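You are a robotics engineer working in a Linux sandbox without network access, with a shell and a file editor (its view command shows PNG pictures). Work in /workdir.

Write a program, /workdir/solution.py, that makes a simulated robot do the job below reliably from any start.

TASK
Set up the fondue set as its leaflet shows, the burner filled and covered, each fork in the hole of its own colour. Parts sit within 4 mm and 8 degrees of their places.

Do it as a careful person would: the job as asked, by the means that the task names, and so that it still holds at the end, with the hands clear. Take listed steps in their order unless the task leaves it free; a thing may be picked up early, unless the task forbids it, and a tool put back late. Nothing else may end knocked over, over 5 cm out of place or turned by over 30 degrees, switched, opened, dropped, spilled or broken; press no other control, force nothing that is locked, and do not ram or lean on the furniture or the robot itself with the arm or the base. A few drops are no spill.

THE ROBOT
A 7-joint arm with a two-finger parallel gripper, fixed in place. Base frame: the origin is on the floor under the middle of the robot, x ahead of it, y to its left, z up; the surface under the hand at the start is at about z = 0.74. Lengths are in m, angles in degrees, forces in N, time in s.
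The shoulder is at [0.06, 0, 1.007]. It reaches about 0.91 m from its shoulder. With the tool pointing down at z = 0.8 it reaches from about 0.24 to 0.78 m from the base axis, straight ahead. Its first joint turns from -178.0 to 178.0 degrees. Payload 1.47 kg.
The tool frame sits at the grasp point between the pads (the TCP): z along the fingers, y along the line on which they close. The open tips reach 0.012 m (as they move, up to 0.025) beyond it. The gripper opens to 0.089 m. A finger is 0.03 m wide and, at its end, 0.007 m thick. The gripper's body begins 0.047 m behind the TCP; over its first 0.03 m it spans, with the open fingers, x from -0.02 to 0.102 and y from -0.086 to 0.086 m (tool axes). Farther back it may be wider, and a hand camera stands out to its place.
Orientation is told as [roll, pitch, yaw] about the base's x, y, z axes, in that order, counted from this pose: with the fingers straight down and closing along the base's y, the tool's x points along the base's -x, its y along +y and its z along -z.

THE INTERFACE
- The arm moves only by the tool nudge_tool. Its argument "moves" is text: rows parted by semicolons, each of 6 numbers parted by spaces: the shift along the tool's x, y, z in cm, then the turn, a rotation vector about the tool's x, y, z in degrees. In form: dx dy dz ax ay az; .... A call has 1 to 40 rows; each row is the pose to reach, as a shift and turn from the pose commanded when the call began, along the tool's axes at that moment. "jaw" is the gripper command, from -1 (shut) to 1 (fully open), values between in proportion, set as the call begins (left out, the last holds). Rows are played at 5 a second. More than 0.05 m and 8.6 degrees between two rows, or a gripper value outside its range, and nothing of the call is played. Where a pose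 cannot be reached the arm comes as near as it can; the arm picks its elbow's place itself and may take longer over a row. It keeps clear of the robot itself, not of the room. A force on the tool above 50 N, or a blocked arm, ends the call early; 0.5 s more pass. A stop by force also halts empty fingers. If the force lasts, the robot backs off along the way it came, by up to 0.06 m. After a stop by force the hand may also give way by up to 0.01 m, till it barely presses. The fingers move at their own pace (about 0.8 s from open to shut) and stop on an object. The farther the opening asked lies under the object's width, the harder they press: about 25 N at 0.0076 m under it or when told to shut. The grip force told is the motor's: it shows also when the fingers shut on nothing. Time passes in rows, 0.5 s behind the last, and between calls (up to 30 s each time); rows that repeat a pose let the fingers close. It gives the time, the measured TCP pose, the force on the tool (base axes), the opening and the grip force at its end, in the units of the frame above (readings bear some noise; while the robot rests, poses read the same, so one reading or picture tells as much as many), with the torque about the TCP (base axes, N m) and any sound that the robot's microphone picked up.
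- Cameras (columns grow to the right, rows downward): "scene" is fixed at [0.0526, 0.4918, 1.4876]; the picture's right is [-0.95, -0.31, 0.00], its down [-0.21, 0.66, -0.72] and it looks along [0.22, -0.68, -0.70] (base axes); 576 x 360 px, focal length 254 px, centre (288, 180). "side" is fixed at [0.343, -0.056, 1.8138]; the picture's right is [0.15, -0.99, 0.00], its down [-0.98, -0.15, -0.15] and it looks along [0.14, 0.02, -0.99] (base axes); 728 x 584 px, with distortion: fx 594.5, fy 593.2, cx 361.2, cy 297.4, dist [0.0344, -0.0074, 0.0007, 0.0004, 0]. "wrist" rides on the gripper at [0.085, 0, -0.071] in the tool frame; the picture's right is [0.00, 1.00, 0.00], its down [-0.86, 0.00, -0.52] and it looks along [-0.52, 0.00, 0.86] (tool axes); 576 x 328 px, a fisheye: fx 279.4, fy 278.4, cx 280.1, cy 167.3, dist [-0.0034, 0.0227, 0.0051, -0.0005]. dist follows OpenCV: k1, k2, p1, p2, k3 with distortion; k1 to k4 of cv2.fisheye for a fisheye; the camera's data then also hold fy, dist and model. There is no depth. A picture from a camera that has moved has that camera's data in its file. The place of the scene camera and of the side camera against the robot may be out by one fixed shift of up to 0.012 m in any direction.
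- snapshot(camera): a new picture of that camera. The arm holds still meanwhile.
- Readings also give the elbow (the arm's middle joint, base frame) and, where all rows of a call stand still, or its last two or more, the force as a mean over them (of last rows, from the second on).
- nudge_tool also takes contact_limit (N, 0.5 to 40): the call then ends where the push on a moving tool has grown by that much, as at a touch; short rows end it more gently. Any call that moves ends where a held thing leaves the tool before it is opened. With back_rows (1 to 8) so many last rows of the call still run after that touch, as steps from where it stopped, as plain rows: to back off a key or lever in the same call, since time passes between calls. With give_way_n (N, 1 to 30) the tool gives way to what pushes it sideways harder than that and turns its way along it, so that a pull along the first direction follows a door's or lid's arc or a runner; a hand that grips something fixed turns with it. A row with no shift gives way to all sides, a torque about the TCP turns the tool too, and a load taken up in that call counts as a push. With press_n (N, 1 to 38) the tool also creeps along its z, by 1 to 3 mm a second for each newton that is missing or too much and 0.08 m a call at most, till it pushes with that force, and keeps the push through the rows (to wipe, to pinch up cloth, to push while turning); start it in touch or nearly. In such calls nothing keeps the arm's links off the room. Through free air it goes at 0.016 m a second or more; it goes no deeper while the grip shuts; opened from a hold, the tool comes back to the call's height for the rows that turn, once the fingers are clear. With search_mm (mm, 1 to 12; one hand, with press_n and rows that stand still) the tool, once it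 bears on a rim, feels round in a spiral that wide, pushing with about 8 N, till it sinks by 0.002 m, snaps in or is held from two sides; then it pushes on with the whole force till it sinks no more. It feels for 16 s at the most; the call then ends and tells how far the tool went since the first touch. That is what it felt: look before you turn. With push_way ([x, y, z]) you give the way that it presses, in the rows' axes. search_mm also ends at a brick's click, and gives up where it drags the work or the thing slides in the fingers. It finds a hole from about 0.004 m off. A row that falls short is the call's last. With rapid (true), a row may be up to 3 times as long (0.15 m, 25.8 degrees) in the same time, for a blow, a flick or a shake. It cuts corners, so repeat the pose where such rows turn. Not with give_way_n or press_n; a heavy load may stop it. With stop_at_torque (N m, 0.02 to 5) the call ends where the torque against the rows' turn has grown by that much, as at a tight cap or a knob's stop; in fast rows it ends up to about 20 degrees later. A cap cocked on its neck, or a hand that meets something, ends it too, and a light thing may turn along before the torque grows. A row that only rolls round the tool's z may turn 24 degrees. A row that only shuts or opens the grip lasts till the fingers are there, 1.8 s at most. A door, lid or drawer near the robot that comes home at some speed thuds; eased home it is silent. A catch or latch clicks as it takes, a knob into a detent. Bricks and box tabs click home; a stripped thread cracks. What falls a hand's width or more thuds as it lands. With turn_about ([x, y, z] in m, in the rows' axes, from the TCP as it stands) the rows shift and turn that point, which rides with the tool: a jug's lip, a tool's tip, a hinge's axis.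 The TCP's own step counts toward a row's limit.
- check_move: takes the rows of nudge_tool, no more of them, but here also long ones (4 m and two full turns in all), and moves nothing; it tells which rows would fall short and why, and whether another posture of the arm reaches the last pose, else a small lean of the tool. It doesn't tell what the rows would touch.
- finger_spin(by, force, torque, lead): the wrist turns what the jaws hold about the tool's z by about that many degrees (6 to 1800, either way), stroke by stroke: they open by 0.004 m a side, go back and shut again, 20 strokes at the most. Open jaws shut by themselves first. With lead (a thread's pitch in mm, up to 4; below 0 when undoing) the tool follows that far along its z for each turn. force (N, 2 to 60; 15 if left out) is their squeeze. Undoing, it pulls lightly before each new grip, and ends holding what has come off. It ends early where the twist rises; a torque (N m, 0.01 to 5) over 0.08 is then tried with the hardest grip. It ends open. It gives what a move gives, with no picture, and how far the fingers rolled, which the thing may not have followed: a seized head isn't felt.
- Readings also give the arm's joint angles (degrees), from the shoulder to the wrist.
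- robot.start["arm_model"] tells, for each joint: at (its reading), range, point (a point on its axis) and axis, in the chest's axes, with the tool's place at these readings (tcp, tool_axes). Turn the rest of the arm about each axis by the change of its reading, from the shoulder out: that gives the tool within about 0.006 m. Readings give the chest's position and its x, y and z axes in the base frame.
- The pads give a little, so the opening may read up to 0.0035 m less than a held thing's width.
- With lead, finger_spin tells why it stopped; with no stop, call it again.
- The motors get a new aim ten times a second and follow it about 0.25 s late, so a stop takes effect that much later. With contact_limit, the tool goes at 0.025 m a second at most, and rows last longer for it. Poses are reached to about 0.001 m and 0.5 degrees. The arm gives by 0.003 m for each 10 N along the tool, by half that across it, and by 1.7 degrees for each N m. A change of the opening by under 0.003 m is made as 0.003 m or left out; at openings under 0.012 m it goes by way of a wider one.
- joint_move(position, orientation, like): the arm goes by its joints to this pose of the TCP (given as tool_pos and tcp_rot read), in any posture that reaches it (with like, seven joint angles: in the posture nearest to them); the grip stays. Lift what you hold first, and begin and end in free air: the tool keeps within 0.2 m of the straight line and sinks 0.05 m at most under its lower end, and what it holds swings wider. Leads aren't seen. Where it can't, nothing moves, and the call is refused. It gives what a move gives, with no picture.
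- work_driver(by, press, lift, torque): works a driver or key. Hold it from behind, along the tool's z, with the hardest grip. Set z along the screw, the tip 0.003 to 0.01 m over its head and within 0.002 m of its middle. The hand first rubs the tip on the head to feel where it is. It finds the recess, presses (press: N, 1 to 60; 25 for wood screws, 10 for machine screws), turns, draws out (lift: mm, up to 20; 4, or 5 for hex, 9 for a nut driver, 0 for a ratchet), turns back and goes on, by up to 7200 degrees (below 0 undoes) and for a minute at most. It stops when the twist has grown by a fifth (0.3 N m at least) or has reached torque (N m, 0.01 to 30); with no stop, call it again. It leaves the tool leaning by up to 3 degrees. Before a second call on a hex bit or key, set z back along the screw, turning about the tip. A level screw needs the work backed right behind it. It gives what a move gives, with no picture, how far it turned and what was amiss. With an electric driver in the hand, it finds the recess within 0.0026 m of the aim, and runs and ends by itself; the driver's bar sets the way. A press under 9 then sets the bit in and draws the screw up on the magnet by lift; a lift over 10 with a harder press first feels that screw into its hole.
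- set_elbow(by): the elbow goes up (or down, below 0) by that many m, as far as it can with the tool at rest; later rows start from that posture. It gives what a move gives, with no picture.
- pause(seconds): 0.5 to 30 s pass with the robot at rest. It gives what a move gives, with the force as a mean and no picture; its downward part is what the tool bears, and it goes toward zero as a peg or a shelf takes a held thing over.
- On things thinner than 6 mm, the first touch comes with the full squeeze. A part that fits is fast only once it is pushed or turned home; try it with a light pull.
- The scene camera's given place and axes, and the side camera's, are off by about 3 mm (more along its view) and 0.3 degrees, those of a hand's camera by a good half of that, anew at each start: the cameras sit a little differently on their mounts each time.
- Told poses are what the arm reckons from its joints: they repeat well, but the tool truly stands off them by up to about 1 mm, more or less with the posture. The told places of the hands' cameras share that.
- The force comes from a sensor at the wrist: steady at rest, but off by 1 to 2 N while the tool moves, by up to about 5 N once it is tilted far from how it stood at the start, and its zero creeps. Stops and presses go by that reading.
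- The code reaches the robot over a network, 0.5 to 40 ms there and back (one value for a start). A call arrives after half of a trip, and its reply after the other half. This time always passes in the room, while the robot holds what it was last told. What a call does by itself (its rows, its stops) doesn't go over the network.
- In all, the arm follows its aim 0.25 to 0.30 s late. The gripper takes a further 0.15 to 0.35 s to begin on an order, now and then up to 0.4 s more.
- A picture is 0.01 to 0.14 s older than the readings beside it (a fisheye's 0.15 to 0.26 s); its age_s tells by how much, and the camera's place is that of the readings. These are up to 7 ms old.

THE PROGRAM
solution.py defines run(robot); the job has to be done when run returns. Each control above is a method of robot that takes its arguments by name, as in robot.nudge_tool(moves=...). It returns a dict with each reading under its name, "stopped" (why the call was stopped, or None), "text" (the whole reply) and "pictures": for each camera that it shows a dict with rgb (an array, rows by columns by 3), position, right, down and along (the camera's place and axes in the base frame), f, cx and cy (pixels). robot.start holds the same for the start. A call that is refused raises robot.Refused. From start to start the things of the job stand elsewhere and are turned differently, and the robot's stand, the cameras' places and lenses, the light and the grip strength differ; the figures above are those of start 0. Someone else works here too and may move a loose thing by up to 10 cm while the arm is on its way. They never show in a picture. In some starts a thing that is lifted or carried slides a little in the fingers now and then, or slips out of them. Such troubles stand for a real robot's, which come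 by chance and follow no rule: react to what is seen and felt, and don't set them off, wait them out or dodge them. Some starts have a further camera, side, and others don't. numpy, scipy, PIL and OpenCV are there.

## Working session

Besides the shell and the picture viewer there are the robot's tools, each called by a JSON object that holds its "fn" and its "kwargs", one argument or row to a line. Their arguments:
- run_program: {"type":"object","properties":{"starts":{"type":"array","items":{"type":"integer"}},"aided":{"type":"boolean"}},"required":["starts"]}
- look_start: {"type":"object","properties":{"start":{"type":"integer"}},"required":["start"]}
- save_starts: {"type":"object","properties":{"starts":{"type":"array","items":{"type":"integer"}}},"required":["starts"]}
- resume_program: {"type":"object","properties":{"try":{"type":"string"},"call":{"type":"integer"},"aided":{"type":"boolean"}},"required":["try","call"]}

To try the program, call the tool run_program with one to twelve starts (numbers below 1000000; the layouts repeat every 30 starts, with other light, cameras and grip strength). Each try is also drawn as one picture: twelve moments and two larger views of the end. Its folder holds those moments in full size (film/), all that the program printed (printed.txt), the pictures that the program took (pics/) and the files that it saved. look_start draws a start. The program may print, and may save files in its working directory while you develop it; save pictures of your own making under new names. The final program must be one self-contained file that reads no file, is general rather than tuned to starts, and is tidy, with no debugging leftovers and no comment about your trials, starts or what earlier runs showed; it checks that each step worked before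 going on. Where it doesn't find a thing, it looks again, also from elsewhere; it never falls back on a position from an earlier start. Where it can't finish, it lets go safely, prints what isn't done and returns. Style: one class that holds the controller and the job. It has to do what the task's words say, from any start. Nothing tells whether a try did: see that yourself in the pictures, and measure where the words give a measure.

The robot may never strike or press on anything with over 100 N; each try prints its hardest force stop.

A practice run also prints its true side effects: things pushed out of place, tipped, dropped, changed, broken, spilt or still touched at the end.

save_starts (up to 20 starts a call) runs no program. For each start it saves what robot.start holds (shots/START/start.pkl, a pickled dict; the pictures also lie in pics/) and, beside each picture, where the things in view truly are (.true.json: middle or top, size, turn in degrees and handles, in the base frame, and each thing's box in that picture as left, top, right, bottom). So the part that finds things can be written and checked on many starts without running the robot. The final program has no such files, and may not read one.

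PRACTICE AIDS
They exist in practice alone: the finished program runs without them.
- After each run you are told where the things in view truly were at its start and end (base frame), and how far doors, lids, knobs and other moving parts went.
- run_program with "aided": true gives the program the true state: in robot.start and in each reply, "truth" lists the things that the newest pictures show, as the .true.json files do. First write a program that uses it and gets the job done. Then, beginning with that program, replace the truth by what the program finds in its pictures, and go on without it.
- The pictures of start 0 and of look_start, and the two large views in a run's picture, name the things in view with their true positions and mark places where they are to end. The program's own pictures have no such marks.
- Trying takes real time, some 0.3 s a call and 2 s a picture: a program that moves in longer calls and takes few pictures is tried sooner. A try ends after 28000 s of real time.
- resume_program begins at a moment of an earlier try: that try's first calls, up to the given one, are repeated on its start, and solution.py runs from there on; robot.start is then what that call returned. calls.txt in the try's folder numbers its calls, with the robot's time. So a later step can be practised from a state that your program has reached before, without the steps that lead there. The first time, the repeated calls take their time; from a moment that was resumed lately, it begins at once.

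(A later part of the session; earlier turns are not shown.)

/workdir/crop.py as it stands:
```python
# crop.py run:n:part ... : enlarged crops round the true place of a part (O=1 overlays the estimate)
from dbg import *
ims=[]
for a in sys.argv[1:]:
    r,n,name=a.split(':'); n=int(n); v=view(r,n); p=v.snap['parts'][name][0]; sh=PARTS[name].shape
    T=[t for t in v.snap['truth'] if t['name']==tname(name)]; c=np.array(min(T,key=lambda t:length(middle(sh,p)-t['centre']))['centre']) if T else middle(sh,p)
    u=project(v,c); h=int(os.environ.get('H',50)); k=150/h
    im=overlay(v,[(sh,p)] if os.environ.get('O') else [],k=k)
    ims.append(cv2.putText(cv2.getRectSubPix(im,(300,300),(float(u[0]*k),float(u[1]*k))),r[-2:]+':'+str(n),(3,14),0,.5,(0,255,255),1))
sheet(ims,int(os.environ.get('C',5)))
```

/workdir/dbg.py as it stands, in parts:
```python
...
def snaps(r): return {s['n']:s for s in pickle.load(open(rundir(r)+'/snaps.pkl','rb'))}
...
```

{"fn": "run_program", "kwargs": {
  "starts": [60,61,62,64,66,67],
  "aided": true
}}

```text
start 60: the program ran to its end; ended at 349 s after 177 calls; force stops 0; side effects: fd collar on the floor; picture: runs/028_start60/film.png
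truly, at the start (base frame, m): burner cup middle [0.488, -0.315, 0.764], turned 2.0 degrees; fuel gel insert middle [0.565, -0.322, 0.767], turned 10.0 degrees; brass burner collar middle [0.643, -0.298, 0.764], turned 68.0 degrees; snuffer middle [0.448, -0.141, 0.764], turned -27.0 degrees; iron leg middle [0.48, 0.275, 0.805], turned -90.0 degrees; iron leg middle [0.48, 0.225, 0.805], turned -90.0 degrees; iron leg middle [0.48, 0.175, 0.805], turned -90.0 degrees; iron pot ring middle [0.59, 0.21, 0.758], turned -90.0 degrees; fondue pot middle [0.711, 0.366, 0.785], turned -172.0 degrees; fork ring middle [0.704, 0.12, 0.765], turned -90.0 degrees; red fondue fork middle [0.73, -0.17, 0.821], turned -90.0 degrees; yellow fondue fork middle [0.68, -0.215, 0.821], turned -90.0 degrees; green fondue fork middle [0.68, -0.125, 0.821], turned -90.0 degrees; blue fondue fork middle [0.73, -0.215, 0.821], turned -90.0 degrees; white fondue fork middle [0.68, -0.17, 0.821], turned -90.0 degrees; purple fondue fork middle [0.73, -0.125, 0.821], turned -90.0 degrees
truly, at the end (base frame, m): burner cup middle [0.498, 0.127, 0.777], turned -92.0 degrees; fuel gel insert middle [0.658, -0.077, 0.772], turned 81.0 degrees; brass burner collar middle [0.599, -1.868, 0.012], turned -9.0 degrees; snuffer middle [0.448, -0.141, 0.764], turned -27.0 degrees; iron leg middle [0.48, 0.275, 0.805], turned -90.0 degrees; iron leg middle [0.48, 0.225, 0.805], turned -90.0 degrees; iron leg middle [0.48, 0.175, 0.805], turned -90.0 degrees; iron pot ring middle [0.59, 0.21, 0.758], turned -90.0 degrees; fondue pot middle [0.696, 0.003, 0.785], turned 177.0 degrees; fork ring middle [0.427, -0.058, 0.764], turned 149.0 degrees; red fondue fork middle [0.73, -0.17, 0.821], turned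 -90.0 degrees; yellow fondue fork middle [0.68, -0.215, 0.821], turned -90.0 degrees; green fondue fork middle [0.68, -0.125, 0.821], turned -90.0 degrees; blue fondue fork middle [0.73, -0.215, 0.821], turned -90.0 degrees; white fondue fork middle [0.68, -0.17, 0.821], turned -90.0 degrees; purple fondue fork middle [0.73, -0.125, 0.821], turned -90.0 degrees
burner cup 91; fuel gel 90; collar there is no place to look from; snuffer there is no room to grip it; fork ring 13; pot 0; worst 0.0 
calls 175 pics 37 t 348.6 cpu 93 MB 317

start 61: the program ran to its end; ended at 306 s after 154 calls; force stops 0; side effects: none; picture: runs/028_start61/film.png
truly, at the start (base frame, m): burner cup middle [0.756, 0.077, 0.764], turned 165.0 degrees; fuel gel insert middle [0.745, -0.209, 0.767], turned 137.0 degrees; brass burner collar middle [0.487, -0.095, 0.764], turned 89.0 degrees; snuffer middle [0.623, -0.184, 0.764], turned -84.0 degrees; iron leg middle [0.48, 0.375, 0.805], turned -90.0 degrees; iron leg middle [0.48, 0.325, 0.805], turned -90.0 degrees; iron leg middle [0.48, 0.275, 0.805], turned -90.0 degrees; iron pot ring middle [0.59, 0.31, 0.758], turned -90.0 degrees; fondue pot middle [0.706, 0.487, 0.782], turned 27.0 degrees; fork ring middle [0.704, 0.22, 0.765], turned -90.0 degrees; red fondue fork middle [0.73, -0.07, 0.821], turned -90.0 degrees; yellow fondue fork middle [0.68, -0.115, 0.821], turned -90.0 degrees; green fondue fork middle [0.68, -0.025, 0.821], turned -90.0 degrees; blue fondue fork middle [0.73, -0.115, 0.821], turned -90.0 degrees; white fondue fork middle [0.68, -0.07, 0.821], turned -90.0 degrees; purple fondue fork middle [0.73, -0.025, 0.821], turned -90.0 degrees
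truly, at the end (base frame, m): burner cup middle [0.491, -0.027, 0.764], turned 115.0 degrees; fuel gel insert middle [0.663, 0.104, 0.773], turned 72.0 degrees; brass burner collar middle [0.478, -0.019, 0.779], turned 97.0 degrees; snuffer middle [0.623, -0.184, 0.764], turned -84.0 degrees; iron leg middle [0.48, 0.375, 0.805], turned -90.0 degrees; iron leg middle [0.48, 0.325, 0.805], turned -90.0 degrees; iron leg middle [0.48, 0.275, 0.805], turned -90.0 degrees; iron pot ring middle [0.59, 0.31, 0.758], turned -90.0 degrees; fondue pot middle [0.714, 0.485, 0.783], turned 24.0 degrees; fork ring middle [0.554, 0.113, 0.777], turned 180.0 degrees; red fondue fork middle [0.73, -0.07, 0.821], turned -90.0 degrees; yellow fondue fork middle [0.68, -0.115, 0.821], turned -90.0 degrees; green fondue fork middle [0.68, -0.025, 0.821], turned -90.0 degrees; blue fondue fork middle [0.73, -0.115, 0.821], turned -90.0 degrees; white fondue fork middle [0.68, -0.07, 0.821], turned -90.0 degrees; purple fondue fork middle [0.73, -0.025, 0.821], turned -90.0 degrees
burner cup 0; fuel gel 90; collar it slipped out of the fingers; snuffer there is no room to grip it; fork ring 3; pot no tumble; worst 0.0 
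calls 152 pics 32 t 306.2 cpu 88 MB 318

start 62: the program ran to its end; ended at 346 s after 174 calls; force stops 0; side effects: none; picture: runs/028_start62/film.png
truly, at the start (base frame, m): burner cup middle [0.499, -0.031, 0.764], turned -124.0 degrees; fuel gel insert middle [0.475, -0.104, 0.767], turned -105.0 degrees; brass burner collar middle [0.721, 0.084, 0.764], turned -170.0 degrees; snuffer middle [0.613, -0.168, 0.764], turned 115.0 degrees; iron leg middle [0.48, 0.425, 0.805], turned -90.0 degrees; iron leg middle [0.48, 0.375, 0.805], turned -90.0 degrees; iron leg middle [0.48, 0.325, 0.805], turned -90.0 degrees; iron pot ring middle [0.59, 0.36, 0.758], turned -90.0 degrees; fondue pot middle [0.702, 0.438, 0.785], turned -90.0 degrees; fork ring middle [0.704, 0.27, 0.765], turned -90.0 degrees; red fondue fork middle [0.73, -0.02, 0.821], turned -90.0 degrees; yellow fondue fork middle [0.68, -0.065, 0.821], turned -90.0 degrees; green fondue fork middle [0.68, 0.025, 0.821], turned -90.0 degrees; blue fondue fork middle [0.73, -0.065, 0.821], turned -90.0 degrees; white fondue fork middle [0.68, -0.02, 0.821], turned -90.0 degrees; purple fondue fork middle [0.73, 0.025, 0.821], turned -90.0 degrees
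truly, at the end (base frame, m): burner cup middle [0.554, 0.059, 0.77], turned -35.0 degrees; fuel gel insert middle [0.683, 0.356, 0.773], turned -132.0 degrees; brass burner collar middle [0.722, 0.084, 0.764], turned -171.0 degrees; snuffer middle [0.613, -0.168, 0.764], turned 115.0 degrees; iron leg middle [0.48, 0.425, 0.805], turned -90.0 degrees; iron leg middle [0.48, 0.375, 0.805], turned -90.0 degrees; iron leg middle [0.48, 0.325, 0.805], turned -90.0 degrees; iron pot ring middle [0.59, 0.36, 0.758], turned -90.0 degrees; fondue pot middle [0.658, 0.246, 0.786], turned -8.0 degrees; fork ring middle [0.44, 0.209, 0.767], turned -85.0 degrees; red fondue fork middle [0.73, -0.02, 0.821], turned -90.0 degrees; yellow fondue fork middle [0.68, -0.065, 0.821], turned -90.0 degrees; green fondue fork middle [0.68, 0.025, 0.821], turned -90.0 degrees; blue fondue fork middle [0.73, -0.065, 0.821], turned -90.0 degrees; white fondue fork middle [0.68, -0.02, 0.821], turned -90.0 degrees; purple fondue fork middle [0.73, 0.025, 0.821], turned -90.0 degrees
burner cup 16; fuel gel 90; collar it slipped out of the fingers; snuffer there is no room to grip it; fork ring 16; pot 1; worst 0.0 
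calls 172 pics 38 t 345.5 cpu 98 MB 318

start 64: the program ran to its end; ended at 298 s after 143 calls; force stops 0; side effects: fd cup on the floor; picture: runs/028_start64/film.png
truly, at the start (base frame, m): burner cup middle [0.742, 0.089, 0.764], turned -35.0 degrees; fuel gel insert middle [0.478, -0.061, 0.767], turned -25.0 degrees; brass burner collar middle [0.594, -0.212, 0.764], turned 85.0 degrees; snuffer middle [0.599, -0.056, 0.764], turned -112.0 degrees; iron leg middle [0.48, 0.375, 0.805], turned -90.0 degrees; iron leg middle [0.48, 0.325, 0.805], turned -90.0 degrees; iron leg middle [0.48, 0.275, 0.805], turned -90.0 degrees; iron pot ring middle [0.59, 0.31, 0.758], turned -90.0 degrees; fondue pot middle [0.702, 0.388, 0.785], turned -90.0 degrees; fork ring middle [0.704, 0.22, 0.765], turned -90.0 degrees; red fondue fork middle [0.73, -0.07, 0.821], turned -90.0 degrees; yellow fondue fork middle [0.68, -0.115, 0.821], turned -90.0 degrees; green fondue fork middle [0.68, -0.025, 0.821], turned -90.0 degrees; blue fondue fork middle [0.73, -0.115, 0.821], turned -90.0 degrees; white fondue fork middle [0.68, -0.07, 0.821], turned -90.0 degrees; purple fondue fork middle [0.73, -0.025, 0.821], turned -90.0 degrees
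truly, at the end (base frame, m): burner cup middle [-0.957, -3.6, 0.012], turned 173.0 degrees; fuel gel insert middle [0.478, -0.061, 0.767], turned -25.0 degrees; brass burner collar middle [0.594, -0.212, 0.764], turned 85.0 degrees; snuffer middle [0.574, -0.041, 0.764], turned -86.0 degrees; iron leg middle [0.48, 0.375, 0.805], turned -90.0 degrees; iron leg middle [0.48, 0.325, 0.805], turned -90.0 degrees; iron leg middle [0.48, 0.275, 0.805], turned -90.0 degrees; iron pot ring middle [0.59, 0.31, 0.758], turned -90.0 degrees; fondue pot middle [0.777, 0.163, 0.784], turned 140.0 degrees; fork ring middle [0.518, 0.129, 0.783], turned 168.0 degrees; red fondue fork middle [0.73, -0.07, 0.821], turned -90.0 degrees; yellow fondue fork middle [0.68, -0.115, 0.821], turned -90.0 degrees; green fondue fork middle [0.68, -0.025, 0.821], turned -90.0 degrees; blue fondue fork middle [0.73, -0.115, 0.821], turned -90.0 degrees; white fondue fork middle [0.68, -0.07, 0.821], turned -90.0 degrees; purple fondue fork middle [0.73, -0.025, 0.821], turned -90.0 degrees
burner cup there is no place to look from; fuel gel there is no room to grip it; collar there is no room to grip it; snuffer 0; fork ring 9; pot 15; worst 0.0 
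calls 141 pics 31 t 298.1 cpu 97 MB 318

start 66: the program ran to its end; ended at 392 s after 199 calls; force stops 0; side effects: none; picture: runs/028_start66/film.png
truly, at the start (base frame, m): burner cup middle [0.453, -0.087, 0.764], turned -117.0 degrees; fuel gel insert middle [0.517, -0.24, 0.767], turned 52.0 degrees; brass burner collar middle [0.699, 0.058, 0.764], turned -42.0 degrees; snuffer middle [0.565, -0.133, 0.764], turned -108.0 degrees; iron leg middle [0.48, 0.325, 0.805], turned -90.0 degrees; iron leg middle [0.48, 0.275, 0.805], turned -90.0 degrees; iron leg middle [0.48, 0.225, 0.805], turned -90.0 degrees; iron pot ring middle [0.59, 0.26, 0.758], turned -90.0 degrees; fondue pot middle [0.763, 0.387, 0.785], turned -120.0 degrees; fork ring middle [0.704, 0.17, 0.765], turned -90.0 degrees; red fondue fork middle [0.73, -0.12, 0.821], turned -90.0 degrees; yellow fondue fork middle [0.68, -0.165, 0.821], turned -90.0 degrees; green fondue fork middle [0.68, -0.075, 0.821], turned -90.0 degrees; blue fondue fork middle [0.73, -0.165, 0.821], turned -90.0 degrees; white fondue fork middle [0.68, -0.12, 0.821], turned -90.0 degrees; purple fondue fork middle [0.73, -0.075, 0.821], turned -90.0 degrees
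truly, at the end (base frame, m): burner cup middle [0.547, 0.049, 0.778], turned -51.0 degrees; fuel gel insert middle [0.657, -0.082, 0.773], turned -1.0 degrees; brass burner collar middle [0.655, 0.065, 0.775], turned -162.0 degrees; snuffer middle [0.576, 0.171, 0.764], turned -107.0 degrees; iron leg middle [0.48, 0.325, 0.805], turned -90.0 degrees; iron leg middle [0.48, 0.275, 0.805], turned -90.0 degrees; iron leg middle [0.48, 0.225, 0.805], turned -90.0 degrees; iron pot ring middle [0.59, 0.26, 0.758], turned -90.0 degrees; fondue pot middle [0.783, 0.38, 0.782], turned -127.0 degrees; fork ring middle [0.5, -0.231, 0.765], turned 114.0 degrees; red fondue fork middle [0.73, -0.12, 0.821], turned -90.0 degrees; yellow fondue fork middle [0.68, -0.165, 0.821], turned -90.0 degrees; green fondue fork middle [0.68, -0.075, 0.821], turned -90.0 degrees; blue fondue fork middle [0.73, -0.165, 0.821], turned -90.0 degrees; white fondue fork middle [0.68, -0.12, 0.821], turned -90.0 degrees; purple fondue fork middle [0.73, -0.075, 0.821], turned -90.0 degrees
burner cup 14; fuel gel 90; collar 155; snuffer 0; fork ring 0; pot no tumble; worst 0.0 
calls 197 pics 42 t 391.6 cpu 92 MB 318

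start 67: the program ran to its end; ended at 375 s after 196 calls; force stops 0; side effects: none; picture: runs/028_start67/film.png
truly, at the start (base frame, m): burner cup middle [0.45, -0.145, 0.764], turned 57.0 degrees; fuel gel insert middle [0.674, -0.302, 0.767], turned -119.0 degrees; brass burner collar middle [0.71, -0.047, 0.764], turned -71.0 degrees; snuffer middle [0.465, -0.301, 0.764], turned 153.0 degrees; iron leg middle [0.48, 0.275, 0.805], turned -90.0 degrees; iron leg middle [0.48, 0.225, 0.805], turned -90.0 degrees; iron leg middle [0.48, 0.175, 0.805], turned -90.0 degrees; iron pot ring middle [0.59, 0.21, 0.758], turned -90.0 degrees; fondue pot middle [0.725, 0.386, 0.783], turned -24.0 degrees; fork ring middle [0.704, 0.12, 0.765], turned -90.0 degrees; red fondue fork middle [0.73, -0.17, 0.821], turned -90.0 degrees; yellow fondue fork middle [0.68, -0.215, 0.821], turned -90.0 degrees; green fondue fork middle [0.68, -0.125, 0.821], turned -90.0 degrees; blue fondue fork middle [0.73, -0.215, 0.821], turned -90.0 degrees; white fondue fork middle [0.68, -0.17, 0.821], turned -90.0 degrees; purple fondue fork middle [0.73, -0.125, 0.821], turned -90.0 degrees
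truly, at the end (base frame, m): burner cup middle [0.551, -0.054, 0.773], turned -22.0 degrees; fuel gel insert middle [0.674, -0.302, 0.767], turned -117.0 degrees; brass burner collar middle [0.61, -0.061, 0.772], turned -8.0 degrees; snuffer middle [0.579, 0.124, 0.765], turned 53.0 degrees; iron leg middle [0.48, 0.275, 0.805], turned -90.0 degrees; iron leg middle [0.48, 0.225, 0.805], turned -90.0 degrees; iron leg middle [0.48, 0.175, 0.805], turned -90.0 degrees; iron pot ring middle [0.59, 0.21, 0.758], turned -90.0 degrees; fondue pot middle [0.533, -0.13, 0.796], turned -12.0 degrees; fork ring middle [0.718, 0.135, 0.765], turned -124.0 degrees; red fondue fork middle [0.73, -0.17, 0.821], turned -90.0 degrees; yellow fondue fork middle [0.68, -0.215, 0.821], turned -90.0 degrees; green fondue fork middle [0.68, -0.125, 0.821], turned -90.0 degrees; blue fondue fork middle [0.73, -0.215, 0.821], turned -90.0 degrees; white fondue fork middle [0.68, -0.17, 0.821], turned -90.0 degrees; purple fondue fork middle [0.73, -0.125, 0.821], turned -90.0 degrees
burner cup 0; fuel gel it slipped out of the fingers; collar 147; snuffer 135; fork ring 0; pot 17; worst 0.0 
calls 194 pics 42 t 374.5 cpu 87 MB 317
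```

```bash
cd /workdir; export OMP_NUM_THREADS=1; grep SAMPLE runs/028*/events.txt | sed 's/runs.028_start//; s/.events.txt: SAMPLE//' | tr '\n' ';'; cat > smp.py <<'E'
from dbg import *
def samples(pat='028'):
    out=[]
    for f in sorted(glob.glob(f'runs/{pat}*/events.txt')):
        r=f.split('/')[1]; S=snaps(r)
        for l in open(f):
            if 'SAMPLE' in l:
                w=l.split(); n=int(w[-1]); out.append((r,' '.join(w[1:-1]),[k for k in sorted(S) if k<=n][-4:]))
    return out
if __name__=='__main__':
    for r,name,N in samples():
        if (r[-2:],name) in [('60','burner cup'),('66','collar'),('67','snuffer')]: print(*['"%s:%d:%s"'%(r,n,name) for n in N],end=' ')
E
eval H=42 C=4 python crop.py $(python smp.py)
```

```text
60 burner cup 61;60 fuel gel 91;60 fork ring 145;60 pot 175;61 burner cup 61;61 fuel gel 91;61 fork ring 138;62 burner cup 60;62 fuel gel 97;62 fork ring 141;62 pot 172;64 snuffer 81;64 fork ring 111;64 pot 141;66 burner cup 61;66 fuel gel 90;66 collar 122;66 snuffer 152;66 fork ring 183;67 burner cup 61;67 collar 104;67 snuffer 134;67 fork ring 163;67 pot 194;
```

View /workdir/v/m.png

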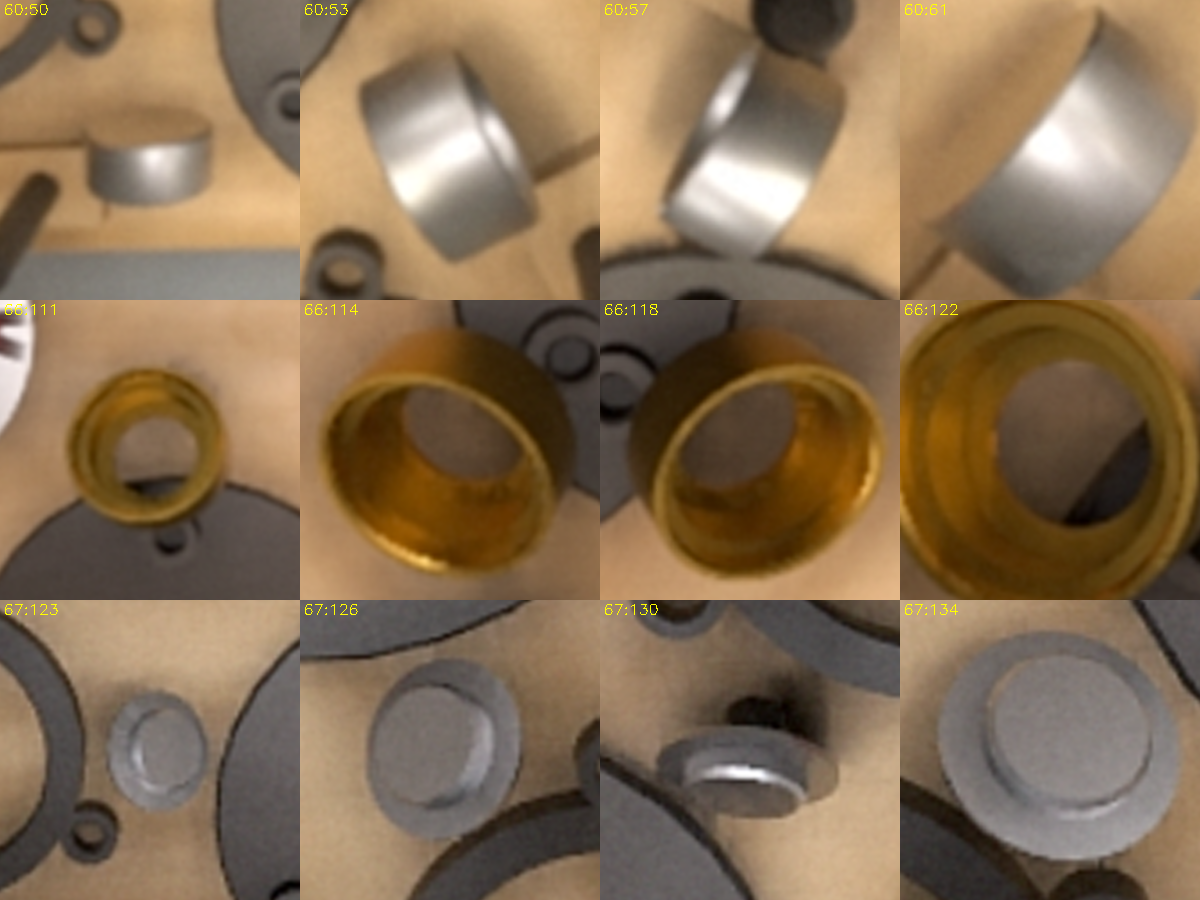

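```bash
cd /workdir; echo '{}' > cfg.json; wc -l src/*.py; cat src/0_head.py src/a_geom.py src/b_shapes.py
```

```text
    7 src/0_head.py
   76 src/a_geom.py
  208 src/b_shapes.py
  345 src/c_vision.py
  192 src/d_plan.py
  517 src/e_job.py
 1345 total
"""Sets up the fondue set as its leaflet shows, by sight with the wrist camera."""
from types import SimpleNamespace as Record

import cv2
import numpy as np
from scipy.ndimage import minimum_filter1d
from scipy.spatial.transform import Rotation

# ---------------------------------------------------------------- geometry

UP = np.array([0.0, 0.0, 1.0])
DOWN = np.diag([-1.0, 1.0, -1.0])


def turn(vector):
    """Rotation matrix of a rotation vector in radians, or of a stack of them."""
    return Rotation.from_rotvec(vector).as_matrix()


def turn_vector(rotation):
    return Rotation.from_matrix(rotation).as_rotvec()


def spin(degrees, axis=UP):
    return turn(np.radians(degrees)[..., None] * np.array(axis))


def frame(position=(0, 0, 0), rotation=np.eye(3)):
    """A 4 x 4 pose, or a stack of them."""
    pose = np.zeros(np.broadcast_shapes(np.shape(position)[:-1], np.shape(rotation)[:-2]) + (4, 4))
    pose[..., :3, :3], pose[..., :3, 3], pose[..., 3, 3] = rotation, position, 1
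    return pose


def raised(pose, height):
    return frame(np.multiply.outer(height, UP)) @ pose


def stepped(pose, step, pivot):
    """A pose shifted by step[:3] and turned by step[3:] about a pivot, all in its parent frame."""
    return frame(pivot + step[..., :3], turn(step[..., 3:])) @ frame(-pivot) @ pose


def carry(pose, points):
    """Points of a pose's frame, told in its parent frame."""
    return points @ np.swapaxes(pose[..., :3, :3], -1, -2) + pose[..., None, :3, 3]


def middle(shape, pose, scale=1.0):
    """Where a thing's middle is; with another scale, a point lower or higher on its axis."""
    return pose[..., :3, 3] + pose[..., :3, 2] * float(scale * shape.height / 2)


def inside(pose, points):
    """Points of the parent frame, told in the pose's frame."""
    return (points - pose[:3, 3]) @ pose[:3, :3]


def heading(pose):
    """The turn of a pose about the vertical, in degrees, apart from its lean."""
    return np.degrees(np.arctan2(pose[..., 1, 0] - pose[..., 0, 1], pose[..., 0, 0] + pose[..., 1, 1]))


def lean(pose):
    """Angle in degrees between a pose's z axis and the vertical."""
    return np.degrees(np.arccos(np.clip(pose[..., 2, 2], -1, 1)))


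def wrap(degrees, period=360):
    return (degrees + period / 2) % period - period / 2


def polar(radius, degrees, z=0.0):
    a = np.radians(degrees)
    return np.stack(np.broadcast_arrays(radius * np.cos(a), radius * np.sin(a), z), -1)


def grid(*axes):
    return np.stack(np.meshgrid(*axes, indexing="ij"), -1).reshape(-1, len(axes))


def length(vectors):
    return np.sqrt((vectors * vectors).sum(-1))


# ---------------------------------------------------------------- the things

# Ranges of log(red / green), log(blue / green) and log(brightness against the board's wood).
TINTS = {
    "iron": ((0.03, 0.22), (-0.28, -0.02), (-3.0, -0.55)),
    "black": ((-0.04, 0.14), (-0.15, 0.04), (-3.0, -0.8)),
    "steel": ((-0.05, 0.08), (-0.10, 0.05), (-0.9, 1.0)),
    "white": ((-0.03, 0.09), (-0.14, 0.01), (-0.45, 1.0)),
    "cream": ((0.03, 0.11), (-0.25, -0.11), (-0.8, 0.6)),
    "brass": ((0.05, 0.40), (-1.50, -0.62), (-1.2, 1.0)),
    "brown": ((0.33, 0.68), (-0.70, -0.15), (-1.6, -0.28)),
    "gel": ((-0.90, -0.20), (0.15, 0.50), (-1.6, 0.7)),
    "red": ((0.60, 2.00), (-0.60, 0.05), (-1.6, 0.7)),
    "yellow": ((0.05, 0.32), (-2.20, -0.70), (-1.0, 0.7)),
    "green": ((-1.50, -0.30), (-1.10, -0.25), (-1.6, 0.7)),
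    "blue": ((-0.70, -0.08), (0.28, 1.00), (-1.6, 0.7)),
    "purple": ((0.18, 0.90), (0.28, 1.10), (-1.6, 0.7)),
}
SHINY = ("steel", "brass", "white")
CELL = 0.002
COLOURS = ["red", "yellow", "green", "blue", "white", "purple"]

# Sizes of the things are in mm, from the middle of a thing's foot.
AXIS = np.zeros((1, 3))
SOCKETS = polar(70.1, np.arange(3) * 120)
HOLES = polar(39.2, np.arange(6) * 60 - 90)


def at(centres, *rows):
    return [(x, y, *row) for x, y, _ in centres for row in rows]


def hoop(radius, z, count=12):
    return polar(radius, (np.arange(count) + 0.5) * 360 / count, z)


def rod(low, high, count=4):
    return np.outer(np.linspace(low, high, count), UP)


def circles(centres, *rows):
    """Edge points and their directions, for rows of (radius, z)."""
    edges = []
    for x, y, radius, z in at(centres, *rows):
        angles = np.linspace(0, 360, int(np.clip(3 * radius, 20, 100)), endpoint=False)
        edges += list(np.hstack([polar(radius, angles, z) + [x, y, 0], polar(1, angles + 90)]))
    return edges


def lines(*corners, count=10):
    """Edge points and their directions along a chain of corners."""
    corners = np.array(corners, float)
    return [np.r_[a + t * (b - a), (b - a) / length(b - a)]
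            for a, b in zip(corners, corners[1:]) for t in np.linspace(0.12, 0.88, count)]


def make_shape(tubes=(), boxes=(), rims=(), edges=(), walls=(), paint=(), period=0, holed=False):
    """The model of a thing, in m.

    Its solid is made of tubes (x, y, inner, outer, low, high) and boxes (two corners). Its outline is
    made of rims (edges seen from anywhere above), further edges and round walls (x, y, radius, low,
    high). Paint lists (tint, points that show it, points beside the thing that don't). Period is the
    turn after which it looks the same, 0 for a round thing. Slender things may stand in a holed one.
    """
    units = [1000, 1000, 1000, 1, 1, 1]
    outline = np.reshape([*rims, *edges], (-1, 6)) / units
    spots = [(point, tint, own) for tint, *sets in paint
             for points, own in zip(sets, (1, 0)) for point in points]
    shape = Record(tubes=np.reshape(tubes, (-1, 6)) / 1000, boxes=np.reshape(boxes, (-1, 2, 3)) / 1000,
                   walls=np.reshape(walls, (-1, 5)) / 1000, edges=outline, period=period, holed=holed,
                   rims=outline[:len(rims):len(rims) // 30 + 1],
                   spots=np.reshape([s[0] for s in spots], (-1, 3)) / 1000,
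                   tints=np.float32([TINTS[s[1]] for s in spots]), own=np.float32([s[2] for s in spots]),
                   shiny=np.float32([s[1] in SHINY for s in spots]))
    flanks = [edge for x, y, radius, low, high in walls[:1] for side in (-1, 1)
              for edge in lines((x, y + side * radius, low), (x, y + side * radius, high))]
    shape.flanks = np.vstack([shape.rims[::4], np.reshape(flanks, (-1, 6)) / units])
    shape.skin = skin(shape)
    shape.height = shape.skin[:, 2].max()
    shape.slender = bool(shape.height > 8 * length(shape.skin[:, :2]).max())
    shape.balance = UP * np.average(shape.skin[:, 2], weights=length(shape.skin[:, :2]) ** 2)
    shape.radius = length(shape.skin - UP * shape.height / 2).max()
    return shape


def skin(shape):
    """Points spread over a shape's outer faces."""
    points = [grid(*box.T) for box in shape.boxes]
    for x, y, _, outer, low, high in shape.tubes:
        count = int(np.clip(outer * 700, 8, 36))
        points += [hoop(outer, z, count) + [x, y, 0] for z in np.linspace(low, high, int((high - low) / 0.014) + 2)]
    return np.vstack(points)


def distance(thing, points, filled=False):
    """How far points lie outside a thing's solid; filled counts its hollows as solid."""
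    local = inside(thing.pose.astype(points.dtype), points)
    nearest = np.full(points.shape[:-1], np.inf, points.dtype)
    for x, y, inner, outer, low, high in thing.shape.tubes.tolist():
        r, z = np.sqrt((local[..., 0] - x) ** 2 + (local[..., 1] - y) ** 2), local[..., 2]
        across = np.maximum(r - outer, inner - r) if inner and not filled else r - outer
        along = np.maximum(z - high, low - z)
        nearest = np.minimum(nearest, np.where((across > 0) & (along > 0), np.sqrt(across ** 2 + along ** 2),
                                               np.maximum(across, along)))
    for low, high in thing.shape.boxes.astype(points.dtype):
        out = np.maximum(low - local, local - high)
        nearest = np.minimum(nearest, length(np.maximum(out, 0)) + np.minimum(out.max(-1), 0))
    return nearest


def relief(things, low, high):
    """The highest solid point of these things within a box, for each cell of its floor."""
    heights = np.full(np.int32((high - low)[:2] / CELL) + 1, low[2], np.float32)
    for thing in things:
        corners = carry(thing.pose, thing.shape.skin)
        first, last = np.maximum(corners.min(0), low), np.minimum(corners.max(0), high)
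        points = np.float32(grid(*(np.arange(b, a, -0.002) for a, b in zip(first, last))))
        points = points[distance(thing, points) < 0.0005]
        np.maximum.at(heights, tuple(np.int32((points - low)[:, :2] / CELL - 1e-3).T), points[:, 2])
    return heights


def resting(shape, families, things, low, high, stride):
    """Poses of a thing at rest on others within a box: at every stride-th cell, the lowest of each family of rotations."""
    border = int(length(shape.skin - shape.balance).max() / CELL) + 2
    heights = relief(things, low - [border * CELL, border * CELL, 0], high + [border * CELL, border * CELL, 0])
    rows, columns = (np.arange(border, size - border, stride) for size in heights.shape)
    spots, poses = low[:2] + (grid(rows, columns) - border + 0.5) * CELL, []
    for family in families:
        levels, floors = [], []
        for points in (shape.skin - shape.balance) @ family.transpose(0, 2, 1):
            under = np.array([heights[border + i::stride, border + j::stride][:len(rows), :len(columns)]
                              for i, j in np.int32(np.round(points[:, :2] / CELL))]).reshape(len(points), -1)
            levels.append((under - np.float32(points[:, 2:])).max(0))
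            floors.append(under.max(0))
        best = np.argmin(levels, 0), np.arange(len(spots))
        lying = frame(np.c_[spots, np.array(levels)[best]], family[best[0]]) @ frame(-shape.balance)
        poses.append(np.float32(lying[np.array(floors)[best] < high[2] - 1e-4]))
    return np.concatenate(poses)


def fork_shape(colour):
    return make_shape(
        tubes=at(AXIS, (0, 1.5, 0, 56), (0, 4.3, 56, 68.3), (0, 7, 68.3, 128.5), (0, 5.3, 128.5, 130.8)),
        rims=circles(AXIS, (5.3, 130.8)), edges=circles(AXIS, (7, 107.5), (7, 68.3)),
        walls=at(AXIS, (7, 69, 128), (1.5, 24, 52)),
        paint=[(colour, np.vstack([rod(112, 128), hoop(3.5, 129, 4)]), hoop(15, 126, 4)), ("brown", rod(71, 92))])


PLATE = make_shape(
    tubes=at(AXIS, (0, 91, 0, 9.3), (26.2, 29.5, 9.3, 13.5)) + at(SOCKETS, (5.5, 11, 9.3, 21)),
    rims=circles(AXIS, (91, 9.3)) + circles(SOCKETS, (5.5, 21), (11, 21)),
    edges=circles(AXIS, (91, 0)) + circles(SOCKETS, (11, 9.3)),
    paint=[("iron", np.vstack([hoop(45, 9, 6), hoop(83, 9)]), hoop(100, 0))], period=120)
CUP = make_shape(
    tubes=at(AXIS, (22.5, 25, 0, 24.4), (0, 23, 0, 3.7)),
    rims=circles(AXIS, (24.4, 24.4), (22.5, 24.4)), edges=circles(AXIS, (22.5, 3.7), (25, 0)),
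    walls=at(AXIS, (25, 1, 23.5)),
    paint=[("steel", np.vstack([hoop(9, 12, 6), hoop(17, 15, 6)]), hoop(36, 12, 6))])
GEL = make_shape(
    tubes=at(AXIS, (0, 20.5, 0, 30.3)),
    rims=circles(AXIS, (19.3, 30.5)), edges=circles(AXIS, (20.5, 25), (20.5, 4.9)), walls=at(AXIS, (20.5, 2, 29)),
    paint=[("gel", np.vstack([hoop(7, 30, 4), hoop(15, 30, 8)]), hoop(28, 30, 6))])
COLLAR = make_shape(
    tubes=at(AXIS, (26, 28.5, 0, 25.3), (16.4, 28.5, 21, 25.3)),
    rims=circles(AXIS, (27.3, 25.5), (16.9, 25.5)), edges=circles(AXIS, (28.5, 0), (16.2, 22)),
    walls=at(AXIS, (28.5, 1, 24)),
    paint=[("brass", np.vstack([hoop(20, 24, 8), hoop(25, 22, 8)]), hoop(40, 12, 6))])
SNUFFER = make_shape(
    tubes=at(AXIS, (0, 15, 0, 4), (0, 22.1, 4, 7.5), (0, 7.6, 7.5, 24)),
    rims=circles(AXIS, (22.1, 7.5), (6.6, 24)), edges=circles(AXIS, (7.4, 8)), walls=at(AXIS, (7.6, 9, 22)),
    paint=[("black", np.vstack([rod(12, 22), hoop(4, 18, 4)])), ("steel", hoop(17.5, 7.5, 10))])
LEG = make_shape(
    tubes=at(AXIS, (0, 2.8, 0, 100.4), (0, 4.7, 2.8, 97.6), (0, 8.35, 10.3, 90.1)),
    rims=circles(AXIS, (8.35, 90.1), (2.8, 100.4)), edges=circles(AXIS, (8.35, 10.3), (2.8, 0)),
    walls=at(AXIS, (8.35, 10.3, 90.1), (4.7, 91, 97.6), (4.7, 2.8, 9.4)),
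    paint=[("iron", np.vstack([rod(20, 96, 8), hoop(5, 84, 4)]), hoop(18, 88, 4))])
RING = make_shape(
    tubes=at(AXIS, (46.2, 61.5, 0, 11.6)) + at(SOCKETS, (6.7, 11.25, 0, 11.9)),
    rims=circles(AXIS, (47, 11.6), (61.3, 11.6)) + circles(SOCKETS, (6.7, 11.9), (11.25, 11.9)),
    edges=circles(AXIS, (47, 0), (61.3, 0)) + circles(SOCKETS, (11.25, 0)),
    paint=[("iron", np.vstack([hoop(54, 8), *(hoop(9, 9, 3) + socket for socket in SOCKETS)]),
            np.vstack([hoop(34, 6, 6), hoop(74, 6, 6)]))], period=120)
POT = make_shape(
    tubes=at(AXIS, (0, 45, 0, 7.5), (0, 57, 7.5, 10.5), (53.3, 57.5, 7.5, 67.5)),
    boxes=[((-15, 56, 50), (15, 75, 55)), ((-15, -75, 50), (15, -56, 55))],
    rims=circles(AXIS, (56.3, 67.5)) + [edge for s in (1, -1) for edge in lines(
        (-14.8, 58 * s, 55), (-14.8, 75 * s, 55), (14.8, 75 * s, 55), (14.8, 58 * s, 55))],
    edges=circles(AXIS, (56.6, 7.9), (53.5, 10.3)), walls=at(AXIS, (57.5, 10, 64)),
    paint=[("cream", np.vstack([hoop(25, 66, 4), hoop(48, 66)]), hoop(66, 66, 6)),
           ("red", grid([-11, 11], [-70, -64, 64, 70], [54]), grid([-20, 20], [-69, 69], [54]))], period=180)
FORK_RING = make_shape(
    tubes=at(AXIS, (48, 52, 0, 7), (15.8, 60, 7, 9.3), (15.8, 18.8, 9.3, 27)) + at(HOLES, (5.2, 8.8, 9.3, 20.6)),
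    rims=circles(AXIS, (60.1, 9.3), (15.8, 27), (19.2, 27)) + circles(HOLES, (8.8, 20.6)),
    edges=circles(AXIS, (15.8, 7.4)) + circles(HOLES, (5.2, 20.6)),
    paint=[(colour, hoop(7, 19.5, 3) + hole) for colour, hole in zip(COLOURS, HOLES)] + [("steel", hoop(54, 9, 6))],
    period=360)
LEAFLET = make_shape(
    boxes=[((0, -210, 0), (40, 210, 300))],
    rims=lines((0, 210, 200), (0, 210, 0), (0, -210, 0), (0, -210, 200), count=20),
    paint=[("white", grid([0], np.linspace(-203, 203, 8), [7]), grid([0], np.linspace(-150, 150, 4), [-14])),
           ("white", grid([0], [-203, 203], [50, 100, 150]), grid([0], [-222, 222], [30, 80]))], period=360)
BOARD = make_shape(boxes=[((-105, -360, -12), (215, 360, 0))])
RACK = make_shape(boxes=[((-45, -70, -4), (45, 70, 64))], holed=True)
HOLDER = make_shape(boxes=[((-17, -72, -3), (17, 72, 12))], holed=True)
TABLE = make_shape(boxes=[((-2000, -2000, -300), (2000, 2000, 0))])
```

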